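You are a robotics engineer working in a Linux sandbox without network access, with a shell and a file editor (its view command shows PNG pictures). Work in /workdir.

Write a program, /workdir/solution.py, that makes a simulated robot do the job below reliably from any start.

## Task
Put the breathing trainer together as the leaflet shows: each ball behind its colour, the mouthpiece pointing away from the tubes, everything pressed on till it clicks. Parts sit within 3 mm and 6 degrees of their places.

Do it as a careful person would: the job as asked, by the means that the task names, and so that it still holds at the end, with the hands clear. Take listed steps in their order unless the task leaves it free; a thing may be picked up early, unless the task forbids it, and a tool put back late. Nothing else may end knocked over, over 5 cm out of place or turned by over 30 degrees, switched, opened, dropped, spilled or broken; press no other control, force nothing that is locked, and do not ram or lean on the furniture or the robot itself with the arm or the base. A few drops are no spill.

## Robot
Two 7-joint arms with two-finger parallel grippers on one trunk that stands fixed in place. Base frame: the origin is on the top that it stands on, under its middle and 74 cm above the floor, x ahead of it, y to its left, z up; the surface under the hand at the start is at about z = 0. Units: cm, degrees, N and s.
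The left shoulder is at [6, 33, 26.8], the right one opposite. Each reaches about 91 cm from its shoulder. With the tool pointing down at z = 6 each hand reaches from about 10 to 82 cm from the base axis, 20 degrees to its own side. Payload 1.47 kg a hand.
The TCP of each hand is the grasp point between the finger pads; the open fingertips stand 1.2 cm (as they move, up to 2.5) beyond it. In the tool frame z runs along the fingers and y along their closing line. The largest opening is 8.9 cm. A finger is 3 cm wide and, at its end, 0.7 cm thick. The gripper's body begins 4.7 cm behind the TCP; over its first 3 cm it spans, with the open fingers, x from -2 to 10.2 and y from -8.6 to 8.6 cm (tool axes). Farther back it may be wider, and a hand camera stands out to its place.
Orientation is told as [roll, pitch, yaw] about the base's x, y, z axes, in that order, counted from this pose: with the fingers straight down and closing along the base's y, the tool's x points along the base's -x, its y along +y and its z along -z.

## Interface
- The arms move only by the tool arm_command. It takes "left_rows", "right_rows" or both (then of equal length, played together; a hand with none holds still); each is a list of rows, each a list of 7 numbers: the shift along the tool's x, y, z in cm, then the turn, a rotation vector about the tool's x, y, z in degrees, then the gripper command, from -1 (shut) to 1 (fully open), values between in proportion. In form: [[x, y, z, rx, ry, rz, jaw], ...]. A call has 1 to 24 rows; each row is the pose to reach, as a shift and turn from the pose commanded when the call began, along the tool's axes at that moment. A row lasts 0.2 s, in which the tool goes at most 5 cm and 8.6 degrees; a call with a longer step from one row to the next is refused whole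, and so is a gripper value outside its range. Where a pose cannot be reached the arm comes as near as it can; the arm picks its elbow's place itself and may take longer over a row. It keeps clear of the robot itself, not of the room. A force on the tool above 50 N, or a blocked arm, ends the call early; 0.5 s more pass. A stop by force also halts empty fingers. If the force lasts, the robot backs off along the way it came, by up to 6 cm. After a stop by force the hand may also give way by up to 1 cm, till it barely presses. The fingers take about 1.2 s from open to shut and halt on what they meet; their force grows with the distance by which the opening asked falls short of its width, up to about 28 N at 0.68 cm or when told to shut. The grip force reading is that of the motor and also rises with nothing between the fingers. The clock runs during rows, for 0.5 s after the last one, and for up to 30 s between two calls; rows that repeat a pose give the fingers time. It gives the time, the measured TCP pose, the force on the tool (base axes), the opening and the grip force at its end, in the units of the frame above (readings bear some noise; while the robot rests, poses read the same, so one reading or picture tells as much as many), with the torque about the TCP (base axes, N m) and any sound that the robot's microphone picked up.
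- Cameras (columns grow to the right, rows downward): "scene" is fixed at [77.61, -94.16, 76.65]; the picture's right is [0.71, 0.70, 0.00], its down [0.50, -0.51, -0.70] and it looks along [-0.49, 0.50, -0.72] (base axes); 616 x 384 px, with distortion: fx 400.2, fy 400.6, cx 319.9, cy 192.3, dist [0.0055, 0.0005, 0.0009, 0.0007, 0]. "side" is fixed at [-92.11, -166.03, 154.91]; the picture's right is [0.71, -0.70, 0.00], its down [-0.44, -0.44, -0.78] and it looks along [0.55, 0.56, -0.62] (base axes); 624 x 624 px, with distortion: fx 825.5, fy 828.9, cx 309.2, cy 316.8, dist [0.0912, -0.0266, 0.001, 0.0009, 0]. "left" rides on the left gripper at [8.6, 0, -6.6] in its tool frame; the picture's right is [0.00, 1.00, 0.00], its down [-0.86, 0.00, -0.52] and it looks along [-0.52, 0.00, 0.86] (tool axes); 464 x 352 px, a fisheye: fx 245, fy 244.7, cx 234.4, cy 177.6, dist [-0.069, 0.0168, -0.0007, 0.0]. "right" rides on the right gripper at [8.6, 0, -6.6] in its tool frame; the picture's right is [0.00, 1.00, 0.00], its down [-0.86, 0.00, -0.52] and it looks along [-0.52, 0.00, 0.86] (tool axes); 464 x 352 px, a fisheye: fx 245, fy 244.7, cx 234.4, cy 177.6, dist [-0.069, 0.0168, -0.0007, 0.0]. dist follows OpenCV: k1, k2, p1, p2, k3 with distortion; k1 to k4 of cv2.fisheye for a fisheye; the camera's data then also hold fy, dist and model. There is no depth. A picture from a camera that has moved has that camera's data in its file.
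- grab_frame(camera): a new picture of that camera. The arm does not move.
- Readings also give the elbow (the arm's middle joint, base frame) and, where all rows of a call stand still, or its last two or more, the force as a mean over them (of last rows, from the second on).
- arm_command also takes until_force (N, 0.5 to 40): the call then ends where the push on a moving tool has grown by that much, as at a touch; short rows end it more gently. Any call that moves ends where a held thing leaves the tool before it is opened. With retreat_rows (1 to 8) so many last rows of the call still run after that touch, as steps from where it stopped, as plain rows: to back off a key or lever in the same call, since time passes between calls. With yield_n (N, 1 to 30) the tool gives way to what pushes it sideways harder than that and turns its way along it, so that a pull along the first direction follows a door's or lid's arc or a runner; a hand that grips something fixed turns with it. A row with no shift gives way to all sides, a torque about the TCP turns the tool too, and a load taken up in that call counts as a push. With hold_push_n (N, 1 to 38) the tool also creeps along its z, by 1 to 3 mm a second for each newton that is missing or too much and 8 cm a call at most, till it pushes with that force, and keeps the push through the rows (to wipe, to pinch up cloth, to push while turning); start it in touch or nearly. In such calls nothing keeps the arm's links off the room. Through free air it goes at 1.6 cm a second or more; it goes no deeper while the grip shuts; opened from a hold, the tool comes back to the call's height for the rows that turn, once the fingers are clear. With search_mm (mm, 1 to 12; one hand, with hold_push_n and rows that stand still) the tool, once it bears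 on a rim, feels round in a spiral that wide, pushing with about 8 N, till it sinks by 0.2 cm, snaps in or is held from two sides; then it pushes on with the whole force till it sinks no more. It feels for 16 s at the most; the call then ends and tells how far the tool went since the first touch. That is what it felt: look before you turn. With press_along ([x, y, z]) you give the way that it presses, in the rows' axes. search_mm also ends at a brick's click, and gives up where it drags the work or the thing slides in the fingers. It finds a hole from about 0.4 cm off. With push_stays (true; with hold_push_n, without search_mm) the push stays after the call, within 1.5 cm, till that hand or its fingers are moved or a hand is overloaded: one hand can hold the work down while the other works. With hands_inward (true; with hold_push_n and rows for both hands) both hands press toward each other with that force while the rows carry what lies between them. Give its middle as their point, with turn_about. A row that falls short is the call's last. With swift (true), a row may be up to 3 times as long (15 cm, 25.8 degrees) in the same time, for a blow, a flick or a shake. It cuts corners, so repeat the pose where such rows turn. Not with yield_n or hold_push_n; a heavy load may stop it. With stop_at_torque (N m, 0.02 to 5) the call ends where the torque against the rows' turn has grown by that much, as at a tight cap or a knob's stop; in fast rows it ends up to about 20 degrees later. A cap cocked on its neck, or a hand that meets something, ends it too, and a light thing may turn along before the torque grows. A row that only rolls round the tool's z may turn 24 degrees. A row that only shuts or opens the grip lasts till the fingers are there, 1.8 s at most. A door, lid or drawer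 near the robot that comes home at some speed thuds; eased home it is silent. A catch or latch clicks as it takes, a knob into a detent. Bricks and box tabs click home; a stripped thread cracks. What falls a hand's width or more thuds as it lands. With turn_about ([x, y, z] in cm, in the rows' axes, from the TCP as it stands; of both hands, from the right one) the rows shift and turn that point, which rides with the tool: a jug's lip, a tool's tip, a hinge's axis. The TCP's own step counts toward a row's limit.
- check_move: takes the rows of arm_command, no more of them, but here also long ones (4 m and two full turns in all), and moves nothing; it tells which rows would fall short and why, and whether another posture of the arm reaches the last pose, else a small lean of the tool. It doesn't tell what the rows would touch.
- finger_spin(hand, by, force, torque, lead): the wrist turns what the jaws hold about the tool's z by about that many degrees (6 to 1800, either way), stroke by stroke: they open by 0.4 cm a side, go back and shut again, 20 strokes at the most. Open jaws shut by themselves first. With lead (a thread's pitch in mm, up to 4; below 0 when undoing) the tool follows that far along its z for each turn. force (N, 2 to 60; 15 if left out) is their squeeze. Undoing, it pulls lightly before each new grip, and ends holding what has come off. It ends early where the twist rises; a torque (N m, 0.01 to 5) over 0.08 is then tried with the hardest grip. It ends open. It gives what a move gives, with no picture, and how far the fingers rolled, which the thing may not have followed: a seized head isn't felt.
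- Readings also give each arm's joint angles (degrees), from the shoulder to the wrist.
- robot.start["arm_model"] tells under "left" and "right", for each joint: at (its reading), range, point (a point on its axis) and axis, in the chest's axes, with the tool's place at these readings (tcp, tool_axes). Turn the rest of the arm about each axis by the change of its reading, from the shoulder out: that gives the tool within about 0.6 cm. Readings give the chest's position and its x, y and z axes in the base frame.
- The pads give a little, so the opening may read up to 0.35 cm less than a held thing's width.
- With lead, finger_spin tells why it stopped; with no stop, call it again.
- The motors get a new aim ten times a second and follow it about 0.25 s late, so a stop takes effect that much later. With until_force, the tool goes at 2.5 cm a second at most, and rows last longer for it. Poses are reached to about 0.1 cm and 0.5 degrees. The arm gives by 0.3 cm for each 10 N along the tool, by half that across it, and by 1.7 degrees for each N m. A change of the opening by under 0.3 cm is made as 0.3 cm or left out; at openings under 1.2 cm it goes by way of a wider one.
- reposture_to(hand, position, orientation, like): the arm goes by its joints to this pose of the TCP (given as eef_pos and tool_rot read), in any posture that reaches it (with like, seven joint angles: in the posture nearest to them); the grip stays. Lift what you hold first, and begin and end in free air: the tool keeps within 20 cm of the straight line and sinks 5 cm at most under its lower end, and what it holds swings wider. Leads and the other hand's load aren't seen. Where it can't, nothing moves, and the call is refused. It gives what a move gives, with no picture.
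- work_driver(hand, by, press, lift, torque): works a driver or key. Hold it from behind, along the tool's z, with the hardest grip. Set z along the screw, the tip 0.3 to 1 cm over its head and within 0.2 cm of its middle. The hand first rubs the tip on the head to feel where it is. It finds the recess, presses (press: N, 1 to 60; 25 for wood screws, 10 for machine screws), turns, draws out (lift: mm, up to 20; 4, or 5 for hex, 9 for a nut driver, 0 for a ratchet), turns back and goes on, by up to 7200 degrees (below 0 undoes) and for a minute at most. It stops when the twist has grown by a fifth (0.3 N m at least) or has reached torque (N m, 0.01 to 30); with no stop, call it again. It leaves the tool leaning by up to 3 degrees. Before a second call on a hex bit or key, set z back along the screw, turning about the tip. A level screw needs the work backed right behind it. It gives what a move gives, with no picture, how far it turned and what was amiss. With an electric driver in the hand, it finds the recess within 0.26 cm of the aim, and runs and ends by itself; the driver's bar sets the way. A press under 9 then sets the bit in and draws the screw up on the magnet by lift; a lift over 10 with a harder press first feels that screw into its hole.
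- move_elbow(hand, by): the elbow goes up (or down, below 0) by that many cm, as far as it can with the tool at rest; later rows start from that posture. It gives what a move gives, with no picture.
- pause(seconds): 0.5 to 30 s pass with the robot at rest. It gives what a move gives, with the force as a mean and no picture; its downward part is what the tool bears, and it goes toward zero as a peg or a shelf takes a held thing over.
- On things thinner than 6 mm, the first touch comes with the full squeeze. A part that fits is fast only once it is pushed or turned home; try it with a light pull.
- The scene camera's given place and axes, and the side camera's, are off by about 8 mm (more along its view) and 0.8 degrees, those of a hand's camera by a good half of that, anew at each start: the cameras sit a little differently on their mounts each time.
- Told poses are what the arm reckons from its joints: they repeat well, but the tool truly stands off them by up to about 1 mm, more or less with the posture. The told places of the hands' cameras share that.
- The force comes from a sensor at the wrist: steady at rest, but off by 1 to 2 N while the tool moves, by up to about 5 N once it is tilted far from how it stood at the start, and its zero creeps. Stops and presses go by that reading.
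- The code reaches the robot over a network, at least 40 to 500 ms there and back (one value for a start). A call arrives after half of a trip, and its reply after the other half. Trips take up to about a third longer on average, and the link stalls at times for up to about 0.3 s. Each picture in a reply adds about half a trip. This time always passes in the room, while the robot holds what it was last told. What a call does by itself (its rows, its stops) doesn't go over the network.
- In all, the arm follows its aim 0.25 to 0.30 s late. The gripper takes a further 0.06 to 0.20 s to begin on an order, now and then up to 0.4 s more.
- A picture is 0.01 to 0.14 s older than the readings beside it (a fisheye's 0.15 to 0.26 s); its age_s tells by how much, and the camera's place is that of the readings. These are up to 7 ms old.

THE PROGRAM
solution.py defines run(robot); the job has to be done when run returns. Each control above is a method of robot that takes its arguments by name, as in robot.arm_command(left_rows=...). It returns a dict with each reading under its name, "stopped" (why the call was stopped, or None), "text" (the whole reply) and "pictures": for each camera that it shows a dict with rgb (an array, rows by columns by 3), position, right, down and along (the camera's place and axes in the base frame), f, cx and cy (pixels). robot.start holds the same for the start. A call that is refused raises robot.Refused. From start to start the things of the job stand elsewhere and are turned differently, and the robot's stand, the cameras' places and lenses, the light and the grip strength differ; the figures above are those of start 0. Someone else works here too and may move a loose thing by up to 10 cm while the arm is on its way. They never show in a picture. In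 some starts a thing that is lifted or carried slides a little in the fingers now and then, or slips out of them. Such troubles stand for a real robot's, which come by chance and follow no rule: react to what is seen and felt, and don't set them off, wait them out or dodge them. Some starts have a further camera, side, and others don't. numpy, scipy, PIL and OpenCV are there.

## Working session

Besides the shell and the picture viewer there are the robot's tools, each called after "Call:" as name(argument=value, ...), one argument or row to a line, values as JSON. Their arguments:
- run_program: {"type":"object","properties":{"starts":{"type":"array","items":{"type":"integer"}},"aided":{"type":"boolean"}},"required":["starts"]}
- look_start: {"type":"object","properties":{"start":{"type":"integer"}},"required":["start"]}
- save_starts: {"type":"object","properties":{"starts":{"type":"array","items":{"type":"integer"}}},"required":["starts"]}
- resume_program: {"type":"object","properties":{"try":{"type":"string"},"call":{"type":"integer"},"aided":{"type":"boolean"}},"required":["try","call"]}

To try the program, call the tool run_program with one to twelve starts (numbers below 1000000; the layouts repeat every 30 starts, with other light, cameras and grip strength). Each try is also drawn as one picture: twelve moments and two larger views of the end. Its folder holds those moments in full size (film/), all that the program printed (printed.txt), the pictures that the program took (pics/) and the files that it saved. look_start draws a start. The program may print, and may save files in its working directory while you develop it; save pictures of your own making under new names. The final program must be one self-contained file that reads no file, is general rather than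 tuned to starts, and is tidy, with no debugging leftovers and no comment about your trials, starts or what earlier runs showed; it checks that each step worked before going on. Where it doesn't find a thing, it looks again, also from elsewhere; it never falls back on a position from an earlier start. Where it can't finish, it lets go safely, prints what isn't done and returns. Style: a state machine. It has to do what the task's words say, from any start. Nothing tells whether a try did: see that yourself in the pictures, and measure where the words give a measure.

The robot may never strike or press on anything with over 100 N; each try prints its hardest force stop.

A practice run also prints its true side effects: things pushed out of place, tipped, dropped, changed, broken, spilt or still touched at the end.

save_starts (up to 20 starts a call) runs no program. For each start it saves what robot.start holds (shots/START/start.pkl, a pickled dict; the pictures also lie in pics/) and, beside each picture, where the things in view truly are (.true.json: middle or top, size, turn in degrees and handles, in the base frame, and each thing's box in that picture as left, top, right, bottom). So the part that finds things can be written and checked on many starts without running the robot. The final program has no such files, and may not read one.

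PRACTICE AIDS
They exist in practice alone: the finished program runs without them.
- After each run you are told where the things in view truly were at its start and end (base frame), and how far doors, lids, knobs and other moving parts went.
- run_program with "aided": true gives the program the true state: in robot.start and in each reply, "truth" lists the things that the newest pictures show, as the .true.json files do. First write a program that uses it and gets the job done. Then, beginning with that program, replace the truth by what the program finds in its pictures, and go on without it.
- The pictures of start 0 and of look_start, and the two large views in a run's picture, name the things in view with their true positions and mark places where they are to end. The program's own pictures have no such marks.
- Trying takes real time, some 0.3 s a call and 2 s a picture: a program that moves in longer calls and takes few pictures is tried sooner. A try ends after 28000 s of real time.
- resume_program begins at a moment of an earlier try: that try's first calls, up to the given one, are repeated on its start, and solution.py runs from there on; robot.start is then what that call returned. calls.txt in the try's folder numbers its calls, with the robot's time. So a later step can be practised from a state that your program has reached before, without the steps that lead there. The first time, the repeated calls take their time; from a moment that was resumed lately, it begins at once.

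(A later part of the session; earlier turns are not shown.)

```bash
cd /workdir; grep -n "hold" dev/hook_log.py | cut -c1-260; cat > dev/slides.py <<'E'
import glob,re,collections,numpy as np
for f in sorted(glob.glob('/workdir/runs/0*/log.txt')):
    run=f.split('/')[-2]; n=int(run[:3])
    if n<40: continue
    kind=None; out=[]
    for l in open(f):
        m=re.match(r"   plan \('([a-z ]+)', (\w+), '(lean \d+>\d+)",l)
        if m: kind=m[1].split()[-1]
        m=re.match(r"   closed ([\d.]+)",l)
        if m: w=m[1]
        if l.startswith('   hold ') and 'same' not in l: out.append('%s %s %s'%(kind[:5],w,re.sub(r' at .*','',l.strip()[5:])[:62]))
        if 'Trouble the part slipped' in l: out.append('%s %s SLIP'%(kind[:5],w))
    if out: print(run[:3],run[9:],' | '.join(out))
E
python3 dev/slides.py | cut -c1-330
```

```text
54:    _init(h,route,frame,v,bl); L('   hold0',scores(1),'%.2f'%h.first_match,'bias',dmove(h,h.pose,h.bias@h.pose),terr(h.kind,v.tool@h.pose,v.tool[:3,:3]))
57:    if not n: return L('   hold same',m and '%.2f'%m,terr(h.kind,v.tool@h.pose,v.tool[:3,:3]),'n',REC.n)
59:    L('   hold',n,'%.2f/%d'%(f.score,f.seen),'saw',dmove(h,old,inv(h.bias)@inv(v.tool)@f.pose),'' if old is h.pose else 'SLID '+dmove(h,old,h.pose),'gap',JOB.arm.gap,terr(h.kind,v.tool@h.pose,v.tool[:3,:3]),'n',REC.n)
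62:def short(a): return f2(apply(a.tool,JOB.hold.pose[:3,3])-apply(JOB.aim(),JOB.hold.pose[:3,3])) if JOB.hold else f2(a.tool[:3,3])
65:wrapf(Job,'follow',lambda r,j,t,v:sys._getframe(2).f_code.co_name=='square_up' and L('   off_seat',f2(step_between(j.base.pose@j.place,j.arm.tool@j.hold.pose))))
040 31 tube 2.72 SLIP | tube 2.72 (1, 0.95) 0.90/59 saw [0.02 -0.00 -0.02 0.00 -0.16 0.00]  gap  | ball 2.08 (36, 0.42) 0.41/34 saw [0.03 0.00 -0.04 0.00 -0.00 -0.00]  gap | ball 2.08 (36, 0.31) 0.39/36 saw [0.04 -0.00 -0.00 0.00 -0.00 -0.00]  ga | ball 2.08 (36, 0.31) 0.31/36 saw [0.03 -0.00 0.01 -0.00 -0.00 -0.00]  ga | ball 2
040 49 tube 2.8 (1, 0.98) 0.87/69 saw [0.00 -0.00 -0.00 -0.00 0.00 -0.00]  gap | ball 2.08 (36, 0.2) 0.56/45 saw [-0.30 -0.00 -0.27 0.00 0.00 0.00] SLID  | ball 2.08 (1, 0.75) 0.79/48 saw [0.11 -0.00 -0.11 -0.00 -0.00 0.00] SLID | ball 2.08 (1, 0.48) 0.60/43 saw [0.06 -0.00 -0.08 -0.00 0.00 -0.00]  gap | ball 2.08 (1, 0.64) 0.67
040 69 tube 2.79 (1, 0.77) 0.87/62 saw [-0.04 0.00 0.04 0.00 -0.18 0.00]  gap 2 | filte 3.76 (1, 0.01) 0.47/140 saw [-0.40 0.00 -0.07 0.00 3.03 0.00]  gap  | filte 3.76 (1, 0.01) 0.51/140 saw [-0.39 0.00 -0.06 0.00 3.44 -0.00] SLID | filte 3.8 (1, 0.48) 0.43/143 saw [-0.08 -0.00 0.06 -0.00 -0.63 -0.00]  g | filte 3.8 (36, 0.14) 
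041 210 ball 2.08 (36, 0.41) 0.44/39 saw [0.02 -0.00 0.02 0.00 0.00 0.00]  gap 2 | ball 2.08 (36, 0.41) 0.44/39 saw [0.02 -0.00 0.03 -0.00 -0.00 -0.00]  ga | ball 2.08 (36, 0.33) 0.41/39 saw [0.04 -0.00 0.03 -0.00 0.00 0.00]  gap  | cover 4.0 (1, 0.96) 0.97/138 saw [-0.01 -0.00 0.03 0.00 0.08 0.00]  gap 
041 211 tube 2.73 SLIP | ball 2.08 (36, 0.55) 0.57/40 saw [0.04 -0.00 -0.04 0.00 -0.00 -0.00]  ga | ball 2.08 (36, 0.47) 0.47/43 saw [0.08 0.00 -0.04 -0.00 0.00 -0.00]  gap | ball 2.08 (36, 0.28) 0.38/40 saw [0.03 0.00 0.02 -0.00 -0.00 -0.00]  gap | ball 2.08 (1, 0.69) 0.69/42 saw [0.07 0.00 -0.05 0.00 -0.00 0.00]  gap 2 | ball 
041 212 ball 2.08 (1, 0.53) 0.55/38 saw [0.09 -0.00 -0.09 -0.00 -0.00 -0.00]  ga | mouth 2.48 (1, 0.3) 0.96/105 saw [-0.01 0.00 0.05 -0.01 -3.09 0.40] SLID 
041 213 cover 4.0 (1, 1.0) 1.00/129 saw [0.00 -0.00 0.00 0.00 0.08 0.00]  gap 4. | mouth 2.49 (1, 0.25) 0.84/108 saw [0.04 0.00 -0.01 -0.09 -0.86 -0.44] SLI
041 214 ball 2.08 (36, 0.55) 0.61/44 saw [0.07 0.00 -0.08 -0.00 0.00 -0.00]  gap | ball 2.08 (36, 0.39) 0.48/44 saw [0.07 0.00 -0.07 -0.00 -0.00 -0.00]  ga | ball 2.08 (36, 0.16) 0.39/44 saw [0.07 -0.00 0.01 0.00 0.00 -0.00]  gap  | mouth 2.48 (1, 0.18) 0.75/124 saw [0.07 -0.00 -0.13 -0.01 -3.19 -0.01] SL
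041 215 ball 2.08 (1, 0.0) 0.86/36 saw [-0.06 -0.00 -0.26 -0.00 -0.00 -0.00] SLI | cover 4.0 (1, 0.46) 0.98/159 saw [0.00 0.00 0.19 -0.00 -0.17 0.00] SLID  | mouth 4.6 (1, 0.34) 0.62/86 saw [-0.23 0.00 0.21 -0.02 -1.64 -0.02] SLID | mouth 2.48 (1, 0.06) 0.54/106 saw [-0.06 0.00 -0.24 -0.03 2.44 -0.11] SLI | mouth 2.48 (1, 0.71) 
041 216 tube 2.67 (1, 0.93) 0.78/62 saw [-0.05 -0.00 0.04 -0.00 -0.40 -0.00]  ga | ball 2.09 (1, 0.1) 0.72/43 saw [0.01 0.00 -0.23 -0.00 0.00 0.00] SLID [0 | filte 3.79 (36, 0.61) 0.47/143 saw [-0.02 -0.00 0.03 -0.00 -0.07 -0.00]   | mouth 2.48 (1, 0.19) 0.62/111 saw [0.01 -0.00 0.02 -0.17 -0.45 -9.70] SLI
041 217 ball 2.09 (1, 0.6) 0.57/40 saw [-0.04 0.00 0.03 -0.00 -0.00 0.00]  gap 2 | ball 2.09 (1, 0.62) 0.62/42 saw [-0.01 0.00 -0.01 -0.00 0.00 0.00]  gap  | ball 2.09 (1, 0.57) 0.62/40 saw [-0.01 -0.00 -0.01 0.00 0.00 -0.00]  gap | mouth 2.48 (1, 0.18) 0.83/109 saw [-0.05 0.00 0.02 0.01 2.09 -0.01] SLID 
041 218 ball 2.08 (1, 0.61) 0.61/36 saw [-0.01 -0.00 -0.00 0.00 -0.00 -0.00]  ga | ball 2.08 (1, 0.64) 0.64/36 saw [-0.02 0.00 -0.00 0.00 -0.00 0.00]  gap  | ball 2.08 (1, 0.67) 0.67/36 saw [-0.02 0.00 0.01 0.00 -0.00 -0.00]  gap  | cover 4.0 SLIP | mouth 4.51 (1, 0.32) 0.60/81 saw [0.09 0.00 0.07 0.00 -0.26 0.00]  gap 4. | mout
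041 219 ball 2.06 (1, 0.0) 0.61/38 saw [-0.16 0.00 -0.16 0.00 0.00 0.00] SLID [- | cover 3.99 (1, 0.95) 0.95/145 saw [-0.02 0.00 0.01 0.00 0.05 -0.00]  gap  | mouth 2.48 (1, 0.09) 0.64/107 saw [0.05 -0.00 0.10 -0.01 -3.39 0.03] SLID
042 220 ball 2.08 (36, 0.47) 0.49/43 saw [0.04 0.00 -0.07 0.00 0.00 0.00]  gap 2 | ball 2.08 (36, 0.51) 0.58/43 saw [0.04 0.00 -0.06 0.00 -0.00 -0.00]  gap | ball 2.08 (36, 0.53) 0.49/45 saw [0.07 0.00 -0.10 -0.00 -0.00 -0.00]  ga | mouth 2.5 (1, 0.07) 0.67/123 saw [-0.06 -0.00 -0.02 -0.05 3.76 -0.07] SL
042 221 mouth 4.56 (36, 0.67) 0.58/105 saw [0.04 0.00 -0.04 -0.00 0.57 -0.00]  ga | mouth 4.56 (36, 0.64) 0.62/105 saw [-0.00 -0.00 -0.01 0.00 -0.09 0.00]  g | mouth 2.48 (1, 0.18) 0.60/124 saw [-0.04 -0.00 -0.03 -0.01 0.48 -0.16] SL
042 222 ball 2.07 (1, 0.69) 0.75/48 saw [0.06 0.00 -0.09 -0.00 0.00 0.00]  gap 2 | ball 2.07 (1, 0.75) 0.76/49 saw [0.09 -0.00 -0.10 -0.00 -0.00 -0.00]  ga | ball 2.07 (1, 0.71) 0.71/49 saw [0.07 -0.00 -0.08 -0.00 0.00 0.00]  gap  | mouth 2.48 (1, 0.18) 0.73/138 saw [0.05 -0.00 0.05 -0.01 -1.18 -0.28] SLI
042 223 ball 2.08 (1, 0.64) 0.64/42 saw [-0.00 -0.00 0.03 0.00 0.00 0.00]  gap 2 | ball 2.08 (1, 0.67) 0.67/42 saw [0.04 0.00 -0.02 -0.00 -0.00 0.00]  gap  | ball 2.08 (1, 0.62) 0.74/42 saw [0.10 0.00 -0.08 -0.00 0.00 -0.00]  gap  | filte 3.76 (1, 0.69) 0.72/128 saw [-0.00 -0.00 0.02 0.00 0.30 0.00]  gap  | mouth 4.52 (1, 0.74) 
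042 224 mouth 2.5 (1, 0.07) 0.54/130 saw [0.08 0.00 0.17 -0.03 -2.89 -1.92] SLID
042 225 ball 2.07 (36, 0.39) 0.39/38 saw [0.00 -0.00 0.01 0.00 -0.00 -0.00]  gap | ball 2.07 (36, 0.37) 0.37/38 saw [0.01 0.00 0.01 0.00 0.00 -0.00]  gap 2 | ball 2.07 (36, 0.47) 0.47/38 saw [0.04 0.00 -0.05 0.00 0.00 -0.00]  gap  | ball 2.07 (36, 0.41) 0.51/37 saw [0.06 0.00 -0.04 -0.00 0.00 -0.00]  gap | ball 2.07 (36, 0.27) 0
042 226 mouth 2.48 (1, 0.15) 0.76/101 saw [-0.03 -0.00 -0.03 -0.01 2.26 -0.06] SL
042 227 ball 2.06 (1, 0.54) 0.67/45 saw [0.05 0.00 -0.06 -0.00 -0.00 -0.00]  gap
042 228 cover 4.01 (1, 0.07) 1.00/92 saw [-0.01 0.00 0.48 0.00 0.78 -0.00] SLID [ | mouth 2.47 (1, 0.26) 0.81/125 saw [-0.07 0.00 0.03 0.00 1.89 0.04] SLID [
042 229 mouth 2.47 (1, 0.13) 0.84/102 saw [-0.04 -0.00 0.01 -0.06 2.83 -0.16] SLI
043 230 mouth 2.5 (1, 0.32) 0.85/118 saw [-0.05 0.00 -0.01 0.01 1.19 0.07] SLID 
043 231 ball 2.08 (1, 0.67) 0.82/39 saw [-0.01 0.00 0.06 0.00 -0.00 -0.00]  gap  | ball 2.08 (36, 0.51) 0.51/39 saw [0.03 -0.00 0.01 0.00 0.00 0.00]  gap 2 | ball 2.08 (36, 0.64) 0.64/39 saw [0.04 -0.00 -0.00 -0.00 -0.00 0.00]  ga | ball 2.08 (1, 0.72) 0.79/39 saw [0.05 -0.00 -0.03 -0.00 0.00 -0.00]  gap | mouth 4.59 (1, 0.53) 0
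043 232 filte 3.76 (36, 0.55) 0.47/144 saw [-0.06 0.00 0.05 0.00 -0.47 0.00]  gap | filte 3.76 (1, 0.67) 0.69/139 saw [0.05 -0.00 -0.04 0.00 -0.00 0.00]  gap | mouth 3.14 (1, 0.48) 0.96/130 saw [0.02 -0.00 0.10 -0.00 -0.24 -0.00]  ga
043 233 ball 2.09 (1, 0.27) 0.60/40 saw [0.13 -0.00 -0.07 -0.00 0.00 -0.00]  gap | ball 2.09 (1, 0.51) 0.78/40 saw [0.11 -0.00 -0.08 -0.00 -0.00 0.00]  gap | ball 2.09 (1, 0.44) 0.66/38 saw [0.04 -0.00 0.06 0.00 0.00 0.00]  gap 2.
043 234 ball 2.09 (1, 0.62) 0.62/39 saw [-0.00 0.00 -0.02 -0.00 -0.00 0.00]  gap | ball 2.09 (1, 0.69) 0.67/39 saw [0.01 0.00 -0.03 -0.00 0.00 0.00]  gap 2
043 236 ball 2.07 (1, 0.0) 0.50/42 saw [-0.18 0.00 -0.16 0.00 0.00 -0.00]  gap 2 | ball 2.07 (1, 0.0) 0.87/45 saw [-0.02 0.00 -0.36 -0.00 -0.00 -0.00] SLID | mouth 2.48 (1, 0.16) 0.77/120 saw [0.04 0.00 0.06 -0.03 -5.26 -0.55] SLID
043 237 ball 2.08 (1, 0.05) 0.87/38 saw [-0.09 -0.00 -0.15 0.00 -0.00 0.00] SLID | ball 2.08 (1, 0.03) 0.85/39 saw [-0.04 0.00 -0.21 0.00 0.00 0.00] SLID [ | cover 3.99 (1, 0.09) 1.00/125 saw [0.01 -0.00 0.39 0.00 -0.54 -0.00] SLID
043 238 ball 2.07 (1, 0.05) 0.97/40 saw [0.02 0.00 -0.23 -0.00 -0.00 -0.00] SLID | ball 2.07 (1, 0.77) 0.74/39 saw [0.07 0.00 -0.06 -0.00 -0.00 -0.00]  gap | ball 2.07 (1, 0.77) 0.79/39 saw [0.06 0.00 -0.03 0.00 0.00 0.00]  gap 2. | ball 2.07 (36, 0.5) 0.50/38 saw [0.04 0.00 -0.02 -0.00 -0.00 -0.00]  gap | ball 2.07 (36, 0.5) 0.
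043 239 ball 2.08 (1, 0.65) 0.75/40 saw [0.09 0.00 -0.10 -0.00 -0.00 -0.00]  gap | ball 2.08 (1, 0.7) 0.70/40 saw [0.09 0.00 -0.10 -0.00 0.00 -0.00]  gap 2
044 233 ball 2.09 (1, 0.51) 0.70/43 saw [-0.01 0.00 -0.05 -0.00 0.00 0.00]  gap  | ball 2.09 (1, 0.44) 0.66/44 saw [0.08 0.00 -0.10 -0.00 -0.00 0.00]  gap  | mouth 2.48 (1, 0.26) 0.92/118 saw [0.04 0.00 0.00 0.02 -2.75 -0.15] SLID 
044 240 ball 2.09 (1, 0.75) 0.83/36 saw [0.09 0.00 -0.05 0.00 0.00 0.00]  gap 2. | ball 2.09 (1, 0.58) 0.89/36 saw [0.09 -0.00 -0.04 -0.00 0.00 -0.00]  gap | ball 2.09 (1, 0.56) 0.89/38 saw [0.11 -0.00 -0.08 0.00 0.00 0.00]  gap 2
044 241 ball 2.07 (1, 0.0) 0.59/39 saw [-0.17 -0.00 -0.08 0.00 0.00 0.00]  gap 2 | mouth 2.49 (1, 0.18) 0.62/108 saw [0.02 0.00 0.10 0.00 -0.26 -0.67] SLID 
044 242 ball 2.07 (1, 0.0) 0.75/40 saw [-0.10 0.00 -0.09 -0.00 0.00 0.00] SLID [ | ball 2.07 (1, 0.7) 0.74/42 saw [0.03 0.00 -0.04 -0.00 0.00 -0.00]  gap 2 | ball 2.07 (1, 0.72) 0.76/42 saw [0.01 -0.00 -0.01 0.00 -0.00 0.00]  gap  | ball 2.07 (1, 0.75) 0.79/42 saw [0.02 0.00 -0.03 0.00 0.00 -0.00]  gap 2 | ball 2.07 (1, 0.78) 0.
044 243 ball 2.07 (1, 0.24) 0.67/45 saw [-0.01 0.00 -0.10 -0.00 0.00 0.00] SLID  | ball 2.07 (1, 0.62) 0.64/45 saw [0.03 0.00 -0.03 -0.00 0.00 -0.00]  gap  | ball 2.07 (1, 0.52) 0.63/41 saw [0.03 -0.00 -0.04 0.00 0.00 -0.00]  gap  | mouth 2.49 (36, 0.1) 0.56/116 saw [0.05 -0.00 0.12 -0.00 -1.38 -0.00] SLI
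044 244 ball 2.09 (36, 0.41) 0.49/37 saw [0.05 0.00 0.01 -0.00 0.00 0.00]  gap 2 | ball 2.09 (36, 0.51) 0.51/37 saw [0.03 0.00 -0.01 -0.00 0.00 0.00]  gap  | ball 2.09 (36, 0.51) 0.51/37 saw [0.01 0.00 0.01 -0.00 -0.00 0.00]  gap  | cover 4.0 (1, 0.97) 0.97/91 saw [-0.01 0.00 0.00 0.00 0.06 -0.00]  gap 4 | mouth 2.49 (1, 0.26) 0
044 245 ball 2.07 (36, 0.56) 0.56/39 saw [-0.02 0.00 -0.00 0.00 0.00 0.00]  gap  | ball 2.07 (36, 0.59) 0.59/39 saw [0.02 0.00 -0.02 -0.00 0.00 -0.00]  gap | ball 2.07 (36, 0.49) 0.45/40 saw [0.02 -0.00 -0.03 0.00 0.00 0.00]  gap  | filte 3.76 (1, 0.69) 0.67/122 saw [-0.02 -0.00 0.03 0.00 0.45 0.00]  gap  | mouth 3.13 (36, 0.65)
044 246 base 2.59 (1, 0.26) 0.68/218 saw [0.04 -0.00 0.20 0.00 -4.06 -0.03] SLID | base 2.59 (1, 0.67) 0.70/216 saw [0.04 0.00 0.00 0.00 -0.31 -0.00]  gap  | tube 2.69 SLIP
044 247 ball 2.09 (1, 0.0) 0.78/40 saw [-0.03 0.00 -0.21 -0.00 -0.00 0.00] SLID  | ball 2.09 (36, 0.4) 0.40/40 saw [0.04 0.00 -0.03 -0.00 0.00 0.00]  gap 2 | ball 2.09 (36, 0.45) 0.50/40 saw [0.04 -0.00 0.01 -0.00 -0.00 -0.00]  ga | ball 2.09 (36, 0.42) 0.45/40 saw [0.05 0.00 -0.02 0.00 0.00 -0.00]  gap  | cover 4.0 SLIP | filte
044 248 tube 2.76 (1, 0.15) 0.93/68 saw [0.16 -0.00 -0.02 -0.00 -0.23 -0.00] SLI | ball 2.08 (1, 0.57) 0.61/46 saw [0.01 -0.00 -0.02 0.00 0.00 -0.00]  gap  | ball 2.08 (1, 0.54) 0.63/46 saw [0.09 0.00 -0.09 0.00 -0.00 -0.00]  gap  | ball 2.08 (1, 0.59) 0.65/46 saw [0.06 -0.00 -0.05 -0.00 0.00 -0.00]  gap | ball 2.08 (1, 0.48) 0.
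044 249 ball 2.08 (1, 0.29) 0.98/41 saw [0.14 0.00 0.00 -0.00 0.00 0.00] SLID [0 | ball 2.08 (1, 0.61) 0.78/41 saw [0.10 0.00 -0.05 -0.00 0.00 -0.00]  gap  | ball 2.08 (1, 0.51) 0.76/41 saw [0.11 -0.00 -0.04 -0.00 0.00 0.00]  gap  | ball 2.08 (1, 0.46) 0.66/41 saw [0.09 0.00 -0.02 -0.00 0.00 -0.00]  gap  | filte 3.76 (1, 0.02) 0
044 250 tube 2.75 SLIP | ball 2.09 (1, 0.08) 1.00/38 saw [-0.07 -0.00 -0.25 0.00 0.00 0.00] SLID  | cover 4.0 SLIP | filte 3.71 (36, 0.01) 0.38/126 saw [0.20 0.00 0.26 0.00 -1.53 0.00]  gap  | filte 3.71 (36, 0.04) 0.57/137 saw [0.26 0.00 0.19 0.00 -1.19 0.00] SLID  | mouth 2.49 (1, 0.47) 0.91/108 saw [0.01 -0.00 -0.00 0.09 -0.4
045 246 base 2.59 (36, 0.29) 0.54/218 saw [0.05 -0.00 0.21 0.01 -2.61 -0.01]  ga | base 2.59 (36, 0.25) 0.48/218 saw [0.05 -0.00 0.18 0.01 -2.50 -0.01]  ga | tube 2.69 SLIP | ball 2.09 (1, 0.15) 0.93/42 saw [0.07 -0.00 0.09 0.00 -0.00 -0.00] SLID  | ball 2.09 (1, 0.67) 0.98/42 saw [0.10 0.00 -0.11 -0.00 -0.00 -0.00]  gap | ball 
045 251 tube 2.75 (1, 0.16) 0.82/68 saw [0.15 0.00 -0.02 0.00 -0.25 0.00] SLID [ | ball 2.09 (36, 0.48) 0.45/42 saw [0.02 -0.00 0.02 0.00 -0.00 0.00]  gap  | ball 2.09 (36, 0.48) 0.48/42 saw [0.01 -0.00 0.03 0.00 0.00 0.00]  gap 2 | ball 2.09 (1, 0.31) 0.59/44 saw [0.10 0.00 -0.01 -0.00 -0.00 0.00]  gap  | filte 3.71 (1, 0.65) 0
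045 252 filte 3.72 (1, 0.52) 0.46/127 saw [-0.07 0.00 0.05 0.00 -0.66 0.00]  gap  | mouth 2.48 (1, 0.61) 0.69/119 saw [-0.04 0.00 0.06 -0.01 -0.78 -0.11]  ga
045 253 tube 2.72 (1, 0.0) 0.96/47 saw [-0.10 -0.00 -0.08 -0.00 0.00 -0.00] SLID | ball 2.08 (1, 0.73) 0.81/37 saw [0.10 -0.00 -0.07 -0.00 -0.00 0.00]  gap | ball 2.08 (1, 0.73) 0.78/37 saw [0.09 0.00 -0.07 -0.00 0.00 0.00]  gap 2 | ball 2.08 (1, 0.68) 0.87/39 saw [0.13 0.00 -0.09 -0.00 -0.00 0.00] SLID  | ball 2.08 (1, 0.0) 0.8
045 254 tube 2.81 (1, 0.06) 0.91/63 saw [-0.09 0.00 -0.04 0.00 0.72 0.01] SLID [ | filte 3.72 SLIP | filte 3.72 (1, 0.27) 0.78/112 saw [0.05 -0.00 0.10 0.00 -0.61 -0.00] SLID | filte 3.72 (1, 0.5) 0.73/112 saw [0.12 0.00 -0.06 -0.00 0.05 0.00]  gap 3 | filte 3.76 (1, 0.02) 0.87/136 saw [0.14 -0.00 0.21 -0.00 -0.07 -0.00] SLI | m
045 255 tube 2.8 SLIP | ball 2.08 (1, 0.0) 0.63/41 saw [-0.02 -0.00 -0.19 -0.00 0.00 -0.00] SLID | ball 2.08 (1, 0.25) 0.50/38 saw [-0.01 -0.00 -0.10 0.00 -0.00 -0.00]  ga | ball 2.08 (1, 0.12) 0.45/40 saw [-0.04 -0.00 -0.08 0.00 -0.00 -0.00]  ga | ball 2.08 (1, 0.07) 0.45/40 saw [-0.05 0.00 -0.09 0.00 0.00 -0.00]  gap  | mouth 
045 256 ball 2.08 (1, 0.0) 0.76/37 saw [-0.18 -0.00 -0.17 0.00 0.00 0.00] SLID [ | ball 2.08 (1, 0.68) 0.73/37 saw [0.04 0.00 -0.05 -0.00 -0.00 -0.00]  gap | ball 2.08 (1, 0.68) 0.68/37 saw [0.02 -0.00 -0.01 0.00 0.00 0.00]  gap 2 | ball 2.08 (1, 0.7) 0.76/37 saw [0.02 -0.00 -0.03 0.00 0.00 0.00]  gap 2. | mouth 2.47 (1, 0.21) 0
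045 257 ball 2.08 (1, 0.32) 0.89/37 saw [-0.11 0.00 -0.04 0.00 0.00 0.00] SLID [ | ball 2.08 (1, 0.59) 0.65/37 saw [0.00 0.00 0.01 0.00 0.00 0.00]  gap 2.0 | ball 2.08 (1, 0.59) 0.59/37 saw [-0.00 0.00 0.02 -0.00 -0.00 0.00]  gap  | ball 2.08 (1, 0.54) 0.65/37 saw [0.01 0.00 -0.00 -0.00 -0.00 -0.00]  gap | ball 2.08 (1, 0.64) 0.
045 258 tube 2.76 (1, 0.19) 0.78/67 saw [-0.01 -0.00 -0.06 -0.00 0.72 -0.00] SLI | ball 2.08 (1, 0.34) 0.57/42 saw [0.04 0.00 0.04 -0.00 0.00 -0.00]  gap 2 | ball 2.08 (1, 0.32) 0.56/41 saw [0.07 0.00 0.03 -0.00 0.00 0.00]  gap 2. | cover 4.0 SLIP | cover 4.0 (36, 0.07) 0.37/103 saw [0.05 -0.00 0.30 -0.01 -1.69 -0.00] SL
045 259 ball 2.08 (1, 0.69) 0.72/36 saw [0.07 -0.00 -0.09 0.00 0.00 -0.00]  gap  | ball 2.08 (1, 0.63) 0.63/35 saw [0.04 -0.00 -0.01 0.00 -0.00 0.00]  gap  | ball 2.08 (1, 0.63) 0.63/35 saw [0.03 0.00 -0.01 -0.00 0.00 -0.00]  gap  | mouth 2.48 (1, 0.1) 0.67/95 saw [0.05 0.00 0.04 0.13 -3.31 0.62] SLID [0.
045 260 ball 2.07 (1, 0.7) 0.78/40 saw [0.01 -0.00 0.01 0.00 0.00 0.00]  gap 2.0
045 261 ball 2.09 (1, 0.76) 0.76/37 saw [0.03 0.00 -0.04 -0.00 -0.00 0.00]  gap  | ball 2.09 (1, 0.73) 0.78/37 saw [0.01 0.00 -0.02 -0.00 0.00 -0.00]  gap  | ball 2.09 (36, 0.68) 0.65/37 saw [0.03 -0.00 -0.04 0.00 0.00 -0.00]  gap | cover 4.0 (1, 0.56) 1.00/125 saw [-0.00 0.00 0.23 0.00 0.86 -0.01] SLID  | filte 3.73 (1, 0.6) 0.
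047 255 mouth 2.52 (1, 0.24) 0.94/125 saw [0.10 0.00 -0.05 0.60 -0.28 -9.65] SLID | mouth 2.48 (1, 0.26) 0.90/118 saw [-0.02 0.00 -0.01 1.49 -2.18 7.12] SLID | mouth 2.48 (1, 0.28) 0.88/123 saw [0.08 -0.00 -0.05 0.11 -4.66 0.69] SLID | mouth 2.48 (1, 0.72) 0.89/125 saw [-0.03 0.00 0.02 0.00 -1.03 0.05]  gap 
048 262 tube 2.77 SLIP | tube 2.8 (1, 0.5) 0.75/63 saw [-0.05 -0.00 -0.01 0.00 1.33 -0.02] SLID  | ball 2.07 (36, 0.56) 0.62/34 saw [0.02 0.00 -0.01 0.00 0.00 -0.00]  gap  | ball 2.07 (36, 0.53) 0.56/34 saw [0.03 0.00 -0.02 0.00 -0.00 0.00]  gap  | ball 2.07 (36, 0.41) 0.53/34 saw [0.04 0.00 -0.02 -0.00 -0.00 0.00]  gap | cover 
048 263 tube 2.72 (1, 0.0) 0.90/67 saw [-0.05 0.00 -0.10 -0.00 -0.02 -0.00] SLID | ball 2.07 (1, 0.28) 0.94/47 saw [0.06 -0.00 -0.20 0.00 -0.00 0.00] SLID  | ball 2.07 (1, 0.17) 0.62/42 saw [-0.01 0.00 -0.15 -0.00 0.00 0.00] SLID  | cover 4.05 (1, 0.08) 1.00/164 saw [0.03 -0.00 0.41 0.00 0.05 0.00] SLID [ | cover 4.01 (1, 0.23) 
048 264 tube 2.82 (1, 0.34) 0.89/64 saw [-0.07 0.00 -0.02 -0.00 0.19 0.00] SLID  | tube 2.82 SLIP
048 265 tube 2.77 (1, 0.85) 0.73/70 saw [0.23 -0.00 -0.18 0.00 2.11 -0.01] SLID  | tube 2.77 (1, 0.44) 0.86/68 saw [-0.09 0.00 0.17 -0.00 -6.19 0.03] SLID  | ball 2.07 (1, 0.39) 0.60/35 saw [-0.02 0.00 0.03 0.00 -0.00 0.00]  gap 2 | ball 2.07 (1, 0.34) 0.47/38 saw [0.01 -0.00 0.00 -0.00 -0.00 -0.00]  gap | ball 2.07 (36, 0.34) 0
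049 264 ball 2.08 (36, 0.54) 0.54/41 saw [0.02 0.00 -0.00 0.00 -0.00 0.00]  gap  | ball 2.08 (36, 0.51) 0.46/41 saw [0.04 -0.00 -0.02 -0.00 0.00 -0.00]  ga | ball 2.08 (36, 0.37) 0.44/41 saw [0.00 -0.00 0.05 0.00 -0.00 0.00]  gap  | filte 3.71 (1, 0.4) 0.65/109 saw [0.15 -0.00 -0.10 -0.00 -0.78 0.00] SLID | mouth 4.51 SLIP | mou
050 255 ball 2.08 (1, 0.02) 0.67/42 saw [-0.13 0.00 -0.20 0.00 0.00 0.00] SLID [ | ball 2.08 (1, 0.48) 0.65/43 saw [0.02 -0.00 -0.00 -0.00 -0.00 -0.00]  ga | ball 2.08 (1, 0.18) 0.41/39 saw [-0.06 0.00 -0.05 -0.00 0.00 0.00]  gap  | ball 2.08 (36, 0.23) 0.33/39 saw [-0.03 0.00 -0.05 -0.00 -0.00 0.00]  ga | mouth 2.48 (1, 0.34) 0
050 266 mouth 2.48 (1, 0.38) 0.99/106 saw [0.03 -0.00 -0.03 -0.05 -3.29 0.14] SLI
050 267 ball 2.08 (36, 0.62) 0.62/42 saw [0.03 -0.00 -0.03 0.00 -0.00 -0.00]  ga | ball 2.08 (1, 0.67) 0.67/42 saw [0.03 -0.00 -0.03 0.00 0.00 0.00]  gap 2 | mouth 2.48 SLIP | mouth 2.48 (1, 0.36) 0.99/121 saw [0.00 0.00 -0.09 1.25 -1.54 8.67] SLID  | mouth 4.59 (36, 0.34) 0.61/80 saw [-0.07 -0.00 -0.07 0.02 -1.95 0.02] SLI | mo
050 268 ball 2.07 (1, 0.7) 0.75/40 saw [0.03 0.00 -0.04 -0.00 -0.00 0.00]  gap 2 | ball 2.07 (1, 0.68) 0.71/41 saw [0.05 0.00 -0.05 -0.00 -0.00 0.00]  gap  | ball 2.07 (1, 0.53) 0.67/42 saw [0.13 -0.00 -0.08 0.00 0.00 -0.00] SLID  | ball 2.07 (1, 0.68) 0.68/41 saw [0.03 -0.00 -0.03 -0.00 -0.00 0.00]  gap | ball 2.07 (1, 0.61) 0.
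050 269 filte 3.76 (1, 0.66) 0.68/134 saw [0.05 0.00 -0.04 0.00 0.09 0.00]  gap 3 | mouth 2.48 (1, 0.3) 0.87/115 saw [0.07 0.00 -0.03 -0.12 -4.93 -0.89] SLID
050 270 ball 2.07 (1, 0.2) 0.46/35 saw [0.06 0.00 0.01 0.00 0.00 -0.00]  gap 2.0 | ball 2.07 (1, 0.4) 0.83/35 saw [0.04 -0.00 0.05 0.00 -0.00 0.00]  gap 2. | cover 4.0 (1, 0.99) 0.99/137 saw [-0.01 -0.00 0.03 -0.00 0.08 -0.00]  ga | cover 4.0 (1, 0.97) 0.97/138 saw [-0.02 -0.00 0.03 0.00 -0.02 -0.00]  ga | filte 3.73 (1, 0.73) 0
050 271 ball 2.07 (1, 0.11) 0.86/37 saw [-0.03 -0.00 -0.13 -0.00 -0.00 0.00] SLI | ball 2.07 (1, 0.0) 0.87/39 saw [-0.01 0.00 -0.28 0.00 -0.00 -0.00] SLID  | ball 2.07 (1, 0.24) 0.84/38 saw [-0.05 0.00 -0.07 -0.00 -0.00 0.00] SLID | ball 2.07 (1, 0.66) 0.71/38 saw [0.04 -0.00 -0.06 -0.00 -0.00 -0.00]  ga | ball 2.07 (36, 0.53) 0
050 272 tube 2.8 SLIP | cover 4.0 (1, 0.37) 1.00/93 saw [0.01 -0.00 0.27 0.00 0.11 0.00] SLID [0 | mouth 2.48 (1, 0.53) 1.00/109 saw [0.00 -0.00 0.01 -0.00 -1.15 -0.05]  ga | mouth 2.48 (1, 0.47) 1.00/110 saw [-0.01 0.00 0.03 -0.00 -1.28 0.02]  gap | mouth 2.48 (1, 0.52) 1.00/109 saw [-0.01 0.00 0.02 -0.00 -1.19 -0.05]  ga | mou
050 273 ball 2.09 (1, 0.65) 0.67/43 saw [-0.02 0.00 0.04 -0.00 0.00 -0.00]  gap  | ball 2.09 (1, 0.03) 0.64/39 saw [-0.12 -0.00 -0.08 -0.00 0.00 -0.00]  ga | ball 2.09 (1, 0.03) 0.56/39 saw [-0.09 0.00 -0.11 -0.00 -0.00 0.00]  gap | ball 2.09 (1, 0.0) 0.51/41 saw [-0.04 -0.00 -0.13 0.00 0.00 0.00]  gap 2 | ball 2.09 (1, 0.0) 0.6
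050 274 tube 2.68 SLIP | mouth 2.48 (1, 0.29) 0.78/121 saw [-0.00 0.00 -0.07 1.21 -1.37 5.99] SLID | mouth 2.48 (1, 0.17) 0.82/125 saw [0.01 -0.00 0.01 -0.05 3.07 0.00] SLID 
050 275 tube 2.76 SLIP | tube 2.76 (1, 0.92) 0.83/67 saw [-0.03 0.00 0.04 0.00 -0.48 0.00]  gap 2
050 276 mouth 2.48 (1, 0.32) 0.89/101 saw [0.04 0.00 -0.03 0.01 -2.03 0.14] SLID 
051 275 tube 2.81 (1, 0.37) 0.94/50 saw [0.06 0.00 0.04 0.00 -0.86 0.00] SLID [0 | ball 2.08 (1, 0.03) 0.80/40 saw [0.01 0.00 -0.16 0.00 0.00 -0.00] SLID [ | ball 2.08 (1, 0.0) 0.80/40 saw [-0.13 0.00 -0.19 -0.00 -0.00 0.00] SLID  | ball 2.08 (1, 0.5) 0.50/38 saw [-0.01 0.00 0.04 0.00 0.00 0.00]  gap 2.0 | filte 3.76 (1, 0.67) 0
051 277 mouth 4.56 SLIP
051 278 filte 3.74 (1, 0.75) 0.80/135 saw [0.04 -0.00 -0.03 -0.00 0.14 -0.00]  ga
051 279 ball 2.09 (36, 0.49) 0.54/39 saw [-0.04 -0.00 0.07 0.00 0.00 -0.00]  gap | ball 2.09 (36, 0.44) 0.41/39 saw [-0.01 0.00 0.03 0.00 0.00 0.00]  gap 2 | ball 2.09 (36, 0.51) 0.54/39 saw [-0.00 -0.00 0.01 0.00 -0.00 0.00]  gap | cover 3.99 SLIP | cover 3.99 (1, 0.05) 0.96/140 saw [0.10 0.00 0.52 0.00 -1.33 0.00] SLID [ | cov
051 280 ball 2.07 (36, 0.45) 0.52/42 saw [-0.02 0.00 0.01 0.00 0.00 -0.00]  gap  | ball 2.07 (36, 0.47) 0.53/40 saw [0.02 0.00 0.00 0.00 0.00 0.00]  gap 2. | ball 2.07 (36, 0.53) 0.52/42 saw [0.03 0.00 -0.03 -0.00 -0.00 0.00]  gap | filte 3.71 (36, 0.63) 0.53/144 saw [-0.04 -0.00 0.03 -0.00 -0.47 -0.00]   | mouth 2.5 SLIP | mout
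051 281 ball 2.08 (1, 0.61) 0.85/40 saw [0.05 -0.00 0.01 0.00 0.00 -0.00]  gap 2
055 275 tube 2.81 (1, 0.92) 0.93/68 saw [-0.04 -0.00 0.05 -0.00 -0.15 -0.00]  ga | base 2.59 (1, 0.31) 0.87/154 saw [0.12 -0.00 0.16 0.01 1.20 -0.00] SLID  | tube 2.76 (36, 0.14) 0.24/63 saw [-0.15 0.00 0.13 0.00 0.62 0.00] SLID [ | tube 2.76 (1, 0.0) 0.85/39 saw [-0.09 -0.00 0.14 -0.00 -0.22 -0.00] SLID | ball 2.08 (36, 0.26) 0
056 282 ball 2.09 (1, 0.12) 0.82/39 saw [0.11 0.00 0.09 0.00 0.00 0.00] SLID [0. | ball 2.09 (1, 0.51) 0.82/39 saw [0.02 -0.00 -0.05 0.00 0.00 0.00]  gap 2 | ball 2.09 (1, 0.56) 0.82/39 saw [0.04 0.00 -0.05 -0.00 -0.00 -0.00]  gap | ball 2.09 (1, 0.49) 0.64/39 saw [0.02 0.00 -0.04 -0.00 -0.00 0.00]  gap  | filte 3.76 (36, 0.58) 
056 283 ball 2.07 (1, 0.31) 0.47/36 saw [0.03 0.00 0.03 0.00 0.00 0.00]  gap 2.0 | mouth 2.48 (1, 0.27) 0.96/101 saw [-0.12 0.00 0.05 0.01 3.38 -0.05] SLID 
056 284 tube 2.8 (1, 0.24) 0.84/60 saw [-0.10 0.00 -0.02 0.00 0.67 0.00] SLID [
056 285 mouth 2.49 (1, 0.29) 0.88/123 saw [0.03 0.00 0.00 0.00 -2.50 -0.10] SLID 
056 286 ball 2.09 (36, 0.49) 0.54/41 saw [0.01 0.00 -0.02 0.00 0.00 0.00]  gap 2 | ball 2.09 (36, 0.51) 0.45/42 saw [0.05 0.00 -0.06 0.00 0.00 0.00]  gap 2 | ball 2.09 (36, 0.51) 0.55/42 saw [0.03 0.00 -0.04 0.00 0.00 0.00]  gap 2 | mouth 2.47 (1, 0.24) 0.89/127 saw [0.09 -0.00 0.02 -0.17 -5.55 -0.16] SLI | mouth 2.47 (1, 0.33) 
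056 287 ball 2.08 (1, 0.35) 0.65/40 saw [-0.02 0.00 -0.05 0.00 -0.00 -0.00] SLID | ball 2.08 (1, 0.55) 0.57/40 saw [-0.00 0.00 0.01 -0.00 0.00 0.00]  gap 2 | ball 2.08 (1, 0.5) 0.55/40 saw [0.01 0.00 -0.01 -0.00 -0.00 -0.00]  gap  | ball 2.08 (1, 0.6) 0.65/40 saw [-0.00 0.00 -0.02 -0.00 0.00 -0.00]  gap  | filte 3.72 (1, 0.68) 0
056 288 ball 2.08 (1, 0.43) 0.46/37 saw [0.03 0.00 -0.03 -0.00 0.00 -0.00]  gap  | ball 2.08 (1, 0.35) 0.49/37 saw [0.09 0.00 -0.05 0.00 0.00 0.00]  gap 2. | ball 2.08 (36, 0.27) 0.35/37 saw [0.08 0.00 -0.02 -0.00 -0.00 0.00]  gap | ball 2.08 (1, 0.13) 0.59/39 saw [-0.01 0.00 -0.13 -0.00 0.00 0.00]  gap  | ball 2.08 (1, 0.18) 0.
056 289 ball 2.09 (1, 0.64) 0.79/39 saw [-0.02 -0.00 0.06 -0.00 0.00 -0.00]  gap | ball 2.09 (36, 0.53) 0.50/40 saw [0.04 -0.00 0.00 0.00 -0.00 0.00]  gap  | ball 2.09 (1, 0.53) 0.55/40 saw [0.00 -0.00 0.03 0.00 0.00 0.00]  gap 2. | ball 2.09 (36, 0.4) 0.45/40 saw [0.01 -0.00 0.01 0.00 -0.00 0.00]  gap 2 | mouth 2.49 (1, 0.38) 0
056 290 tube 2.76 SLIP | tube 2.76 (1, 0.18) 0.93/56 saw [-0.04 -0.00 -0.05 0.00 0.18 -0.00] SLID | ball 2.09 (1, 0.17) 0.73/44 saw [0.03 0.00 -0.21 0.00 0.00 -0.00] SLID [ | ball 2.09 (1, 0.62) 0.64/47 saw [0.01 0.00 0.01 0.00 0.00 0.00]  gap 2.0 | ball 2.09 (1, 0.57) 0.62/47 saw [-0.01 -0.00 0.03 0.00 0.00 -0.00]  gap 
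056 291 tube 2.82 (1, 0.33) 0.90/52 saw [0.07 0.00 0.03 0.00 -1.15 0.01] SLID [0 | tube 2.82 SLIP | ball 2.08 (36, 0.64) 0.62/45 saw [0.03 -0.00 -0.01 -0.00 -0.00 -0.00]  g | ball 2.08 (36, 0.69) 0.67/45 saw [0.06 0.00 -0.05 0.00 0.00 0.00]  gap 2 | ball 2.08 (36, 0.64) 0.67/45 saw [0.04 0.00 -0.04 0.00 0.00 -0.00]  gap  | filte
056 292 ball 2.07 (36, 0.45) 0.52/42 saw [0.05 0.00 -0.06 -0.00 0.00 0.00]  gap  | ball 2.07 (36, 0.29) 0.38/42 saw [0.06 0.00 -0.00 -0.00 0.00 -0.00]  gap | ball 2.07 (36, 0.24) 0.31/42 saw [0.05 0.00 0.01 -0.00 0.00 -0.00]  gap  | ball 2.07 (1, 0.1) 0.60/40 saw [-0.07 0.00 -0.09 -0.00 0.00 0.00]  gap 2 | ball 2.07 (1, 0.07) 0.
056 293 ball 2.08 (1, 0.51) 0.61/41 saw [0.05 0.00 -0.06 -0.00 -0.00 -0.00]  gap | ball 2.08 (36, 0.37) 0.44/41 saw [0.05 0.00 -0.01 0.00 0.00 0.00]  gap 2 | ball 2.08 (36, 0.27) 0.37/41 saw [0.06 0.00 0.02 -0.00 -0.00 0.00]  gap  | cover 4.0 SLIP | filte 3.76 (1, 0.3) 0.83/115 saw [0.10 0.00 0.02 -0.00 0.82 -0.01] SLID [ | mout
```

```bash
cd /workdir; cat > solution.py <<'E'
def run(robot):
    J=4.4/8.9*2-1
    r=robot.arm_command(right_rows=[[0,0,0,0,0,0,J]]*3); print(r['t'],r['right_finger_gap'],r['right_finger_force'])
    robot.pause(seconds=0.5); robot.grab_frame(camera='right')
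    import numpy as np
    from scipy.spatial.transform import Rotation as R
    M=R.from_euler('xyz',r['right_tool_rot'],degrees=True).as_matrix()@np.diag([-1.,1,-1])
    up=M.T@[0,0,1.]
    r=robot.arm_command(right_rows=[[*map(float,up*16.2*(i+1)/9),0,0,0,J] for i in range(9)]); print(r['t'],r['stopped'], r['right_eef_pos'], r['right_finger_gap'],r['right_finger_force'])
    import re
    print(re.findall('heard.*',r['text']))
    for i in range(3):
        r=robot.pause(seconds=1); print(re.findall('heard.*',r['text']),end='')
E
```

```text
(no output)
```

Call:
resume_program(
  try="051_start280",
  call=326,
)

```text
start 280: the program ran to its end; ended at 493 s after 7 calls; force stops 0; side effects: breath mouth is still touched; picture: runs/057_start280/film.png
truly, at the start (base frame, cm): trainer base middle [36.4, -42.7, 6.9], turned 14.0 degrees; red ball middle [18.7, -28.0, 1.7], turned -175.0 degrees; yellow ball middle [17.8, -16.0, 1.7], turned -175.0 degrees; green ball middle [18.3, -22.0, 1.7], turned -175.0 degrees; clear tube middle [25.8, -15.4, 6.4], turned -175.0 degrees; clear tube middle [26.2, -21.4, 6.4], turned -175.0 degrees; clear tube middle [26.7, -27.4, 6.4], turned -175.0 degrees; trainer cover middle [35.8, -64.9, 0.9], turned -112.0 degrees; air filter middle [21.7, -43.4, 1.9], turned -31.0 degrees; mouthpiece middle [27.2, -65.8, 1.6], turned -77.0 degrees; blue lead middle [38.5, -0.3, 0.2]; red lead middle [38.4, 8.7, 0.2]; blue plug middle [23.7, -2.6, 0.6], turned -90.0 degrees; blue plug middle [23.7, 2.0, 0.6], turned -90.0 degrees; red plug middle [23.7, 6.4, 0.6], turned -90.0 degrees; lead chart middle [59.1, 26.0, 8.9], turned -90.0 degrees
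truly, at the end (base frame, cm): trainer base middle [36.5, -42.7, 6.9], turned 14.0 degrees; red ball middle [31.1, -41.6, 2.7], turned 49.0 degrees; yellow ball middle [34.8, -40.7, 2.7], turned 33.0 degrees; green ball middle [38.4, -39.7, 2.7], turned 165.0 degrees; clear tube middle [38.5, -39.7, 7.4], turned 142.0 degrees; clear tube middle [34.8, -40.6, 7.4], turned 104.0 degrees; clear tube middle [31.1, -41.5, 7.4], turned -167.0 degrees; trainer cover middle [35.9, -40.4, 13.4], turned 14.0 degrees; air filter middle [41.8, -44.5, 3.5], turned 12.0 degrees; mouthpiece middle [16.3, -71.0, 17.4], turned 43.0 degrees; filter holder middle [27.0, -54.0, 0.5], turned -90.0 degrees
484.8 4.56 27.4
488.5 None [17.75, -69.87, 19.05] 4.56 27.1
[]
[][][]
```

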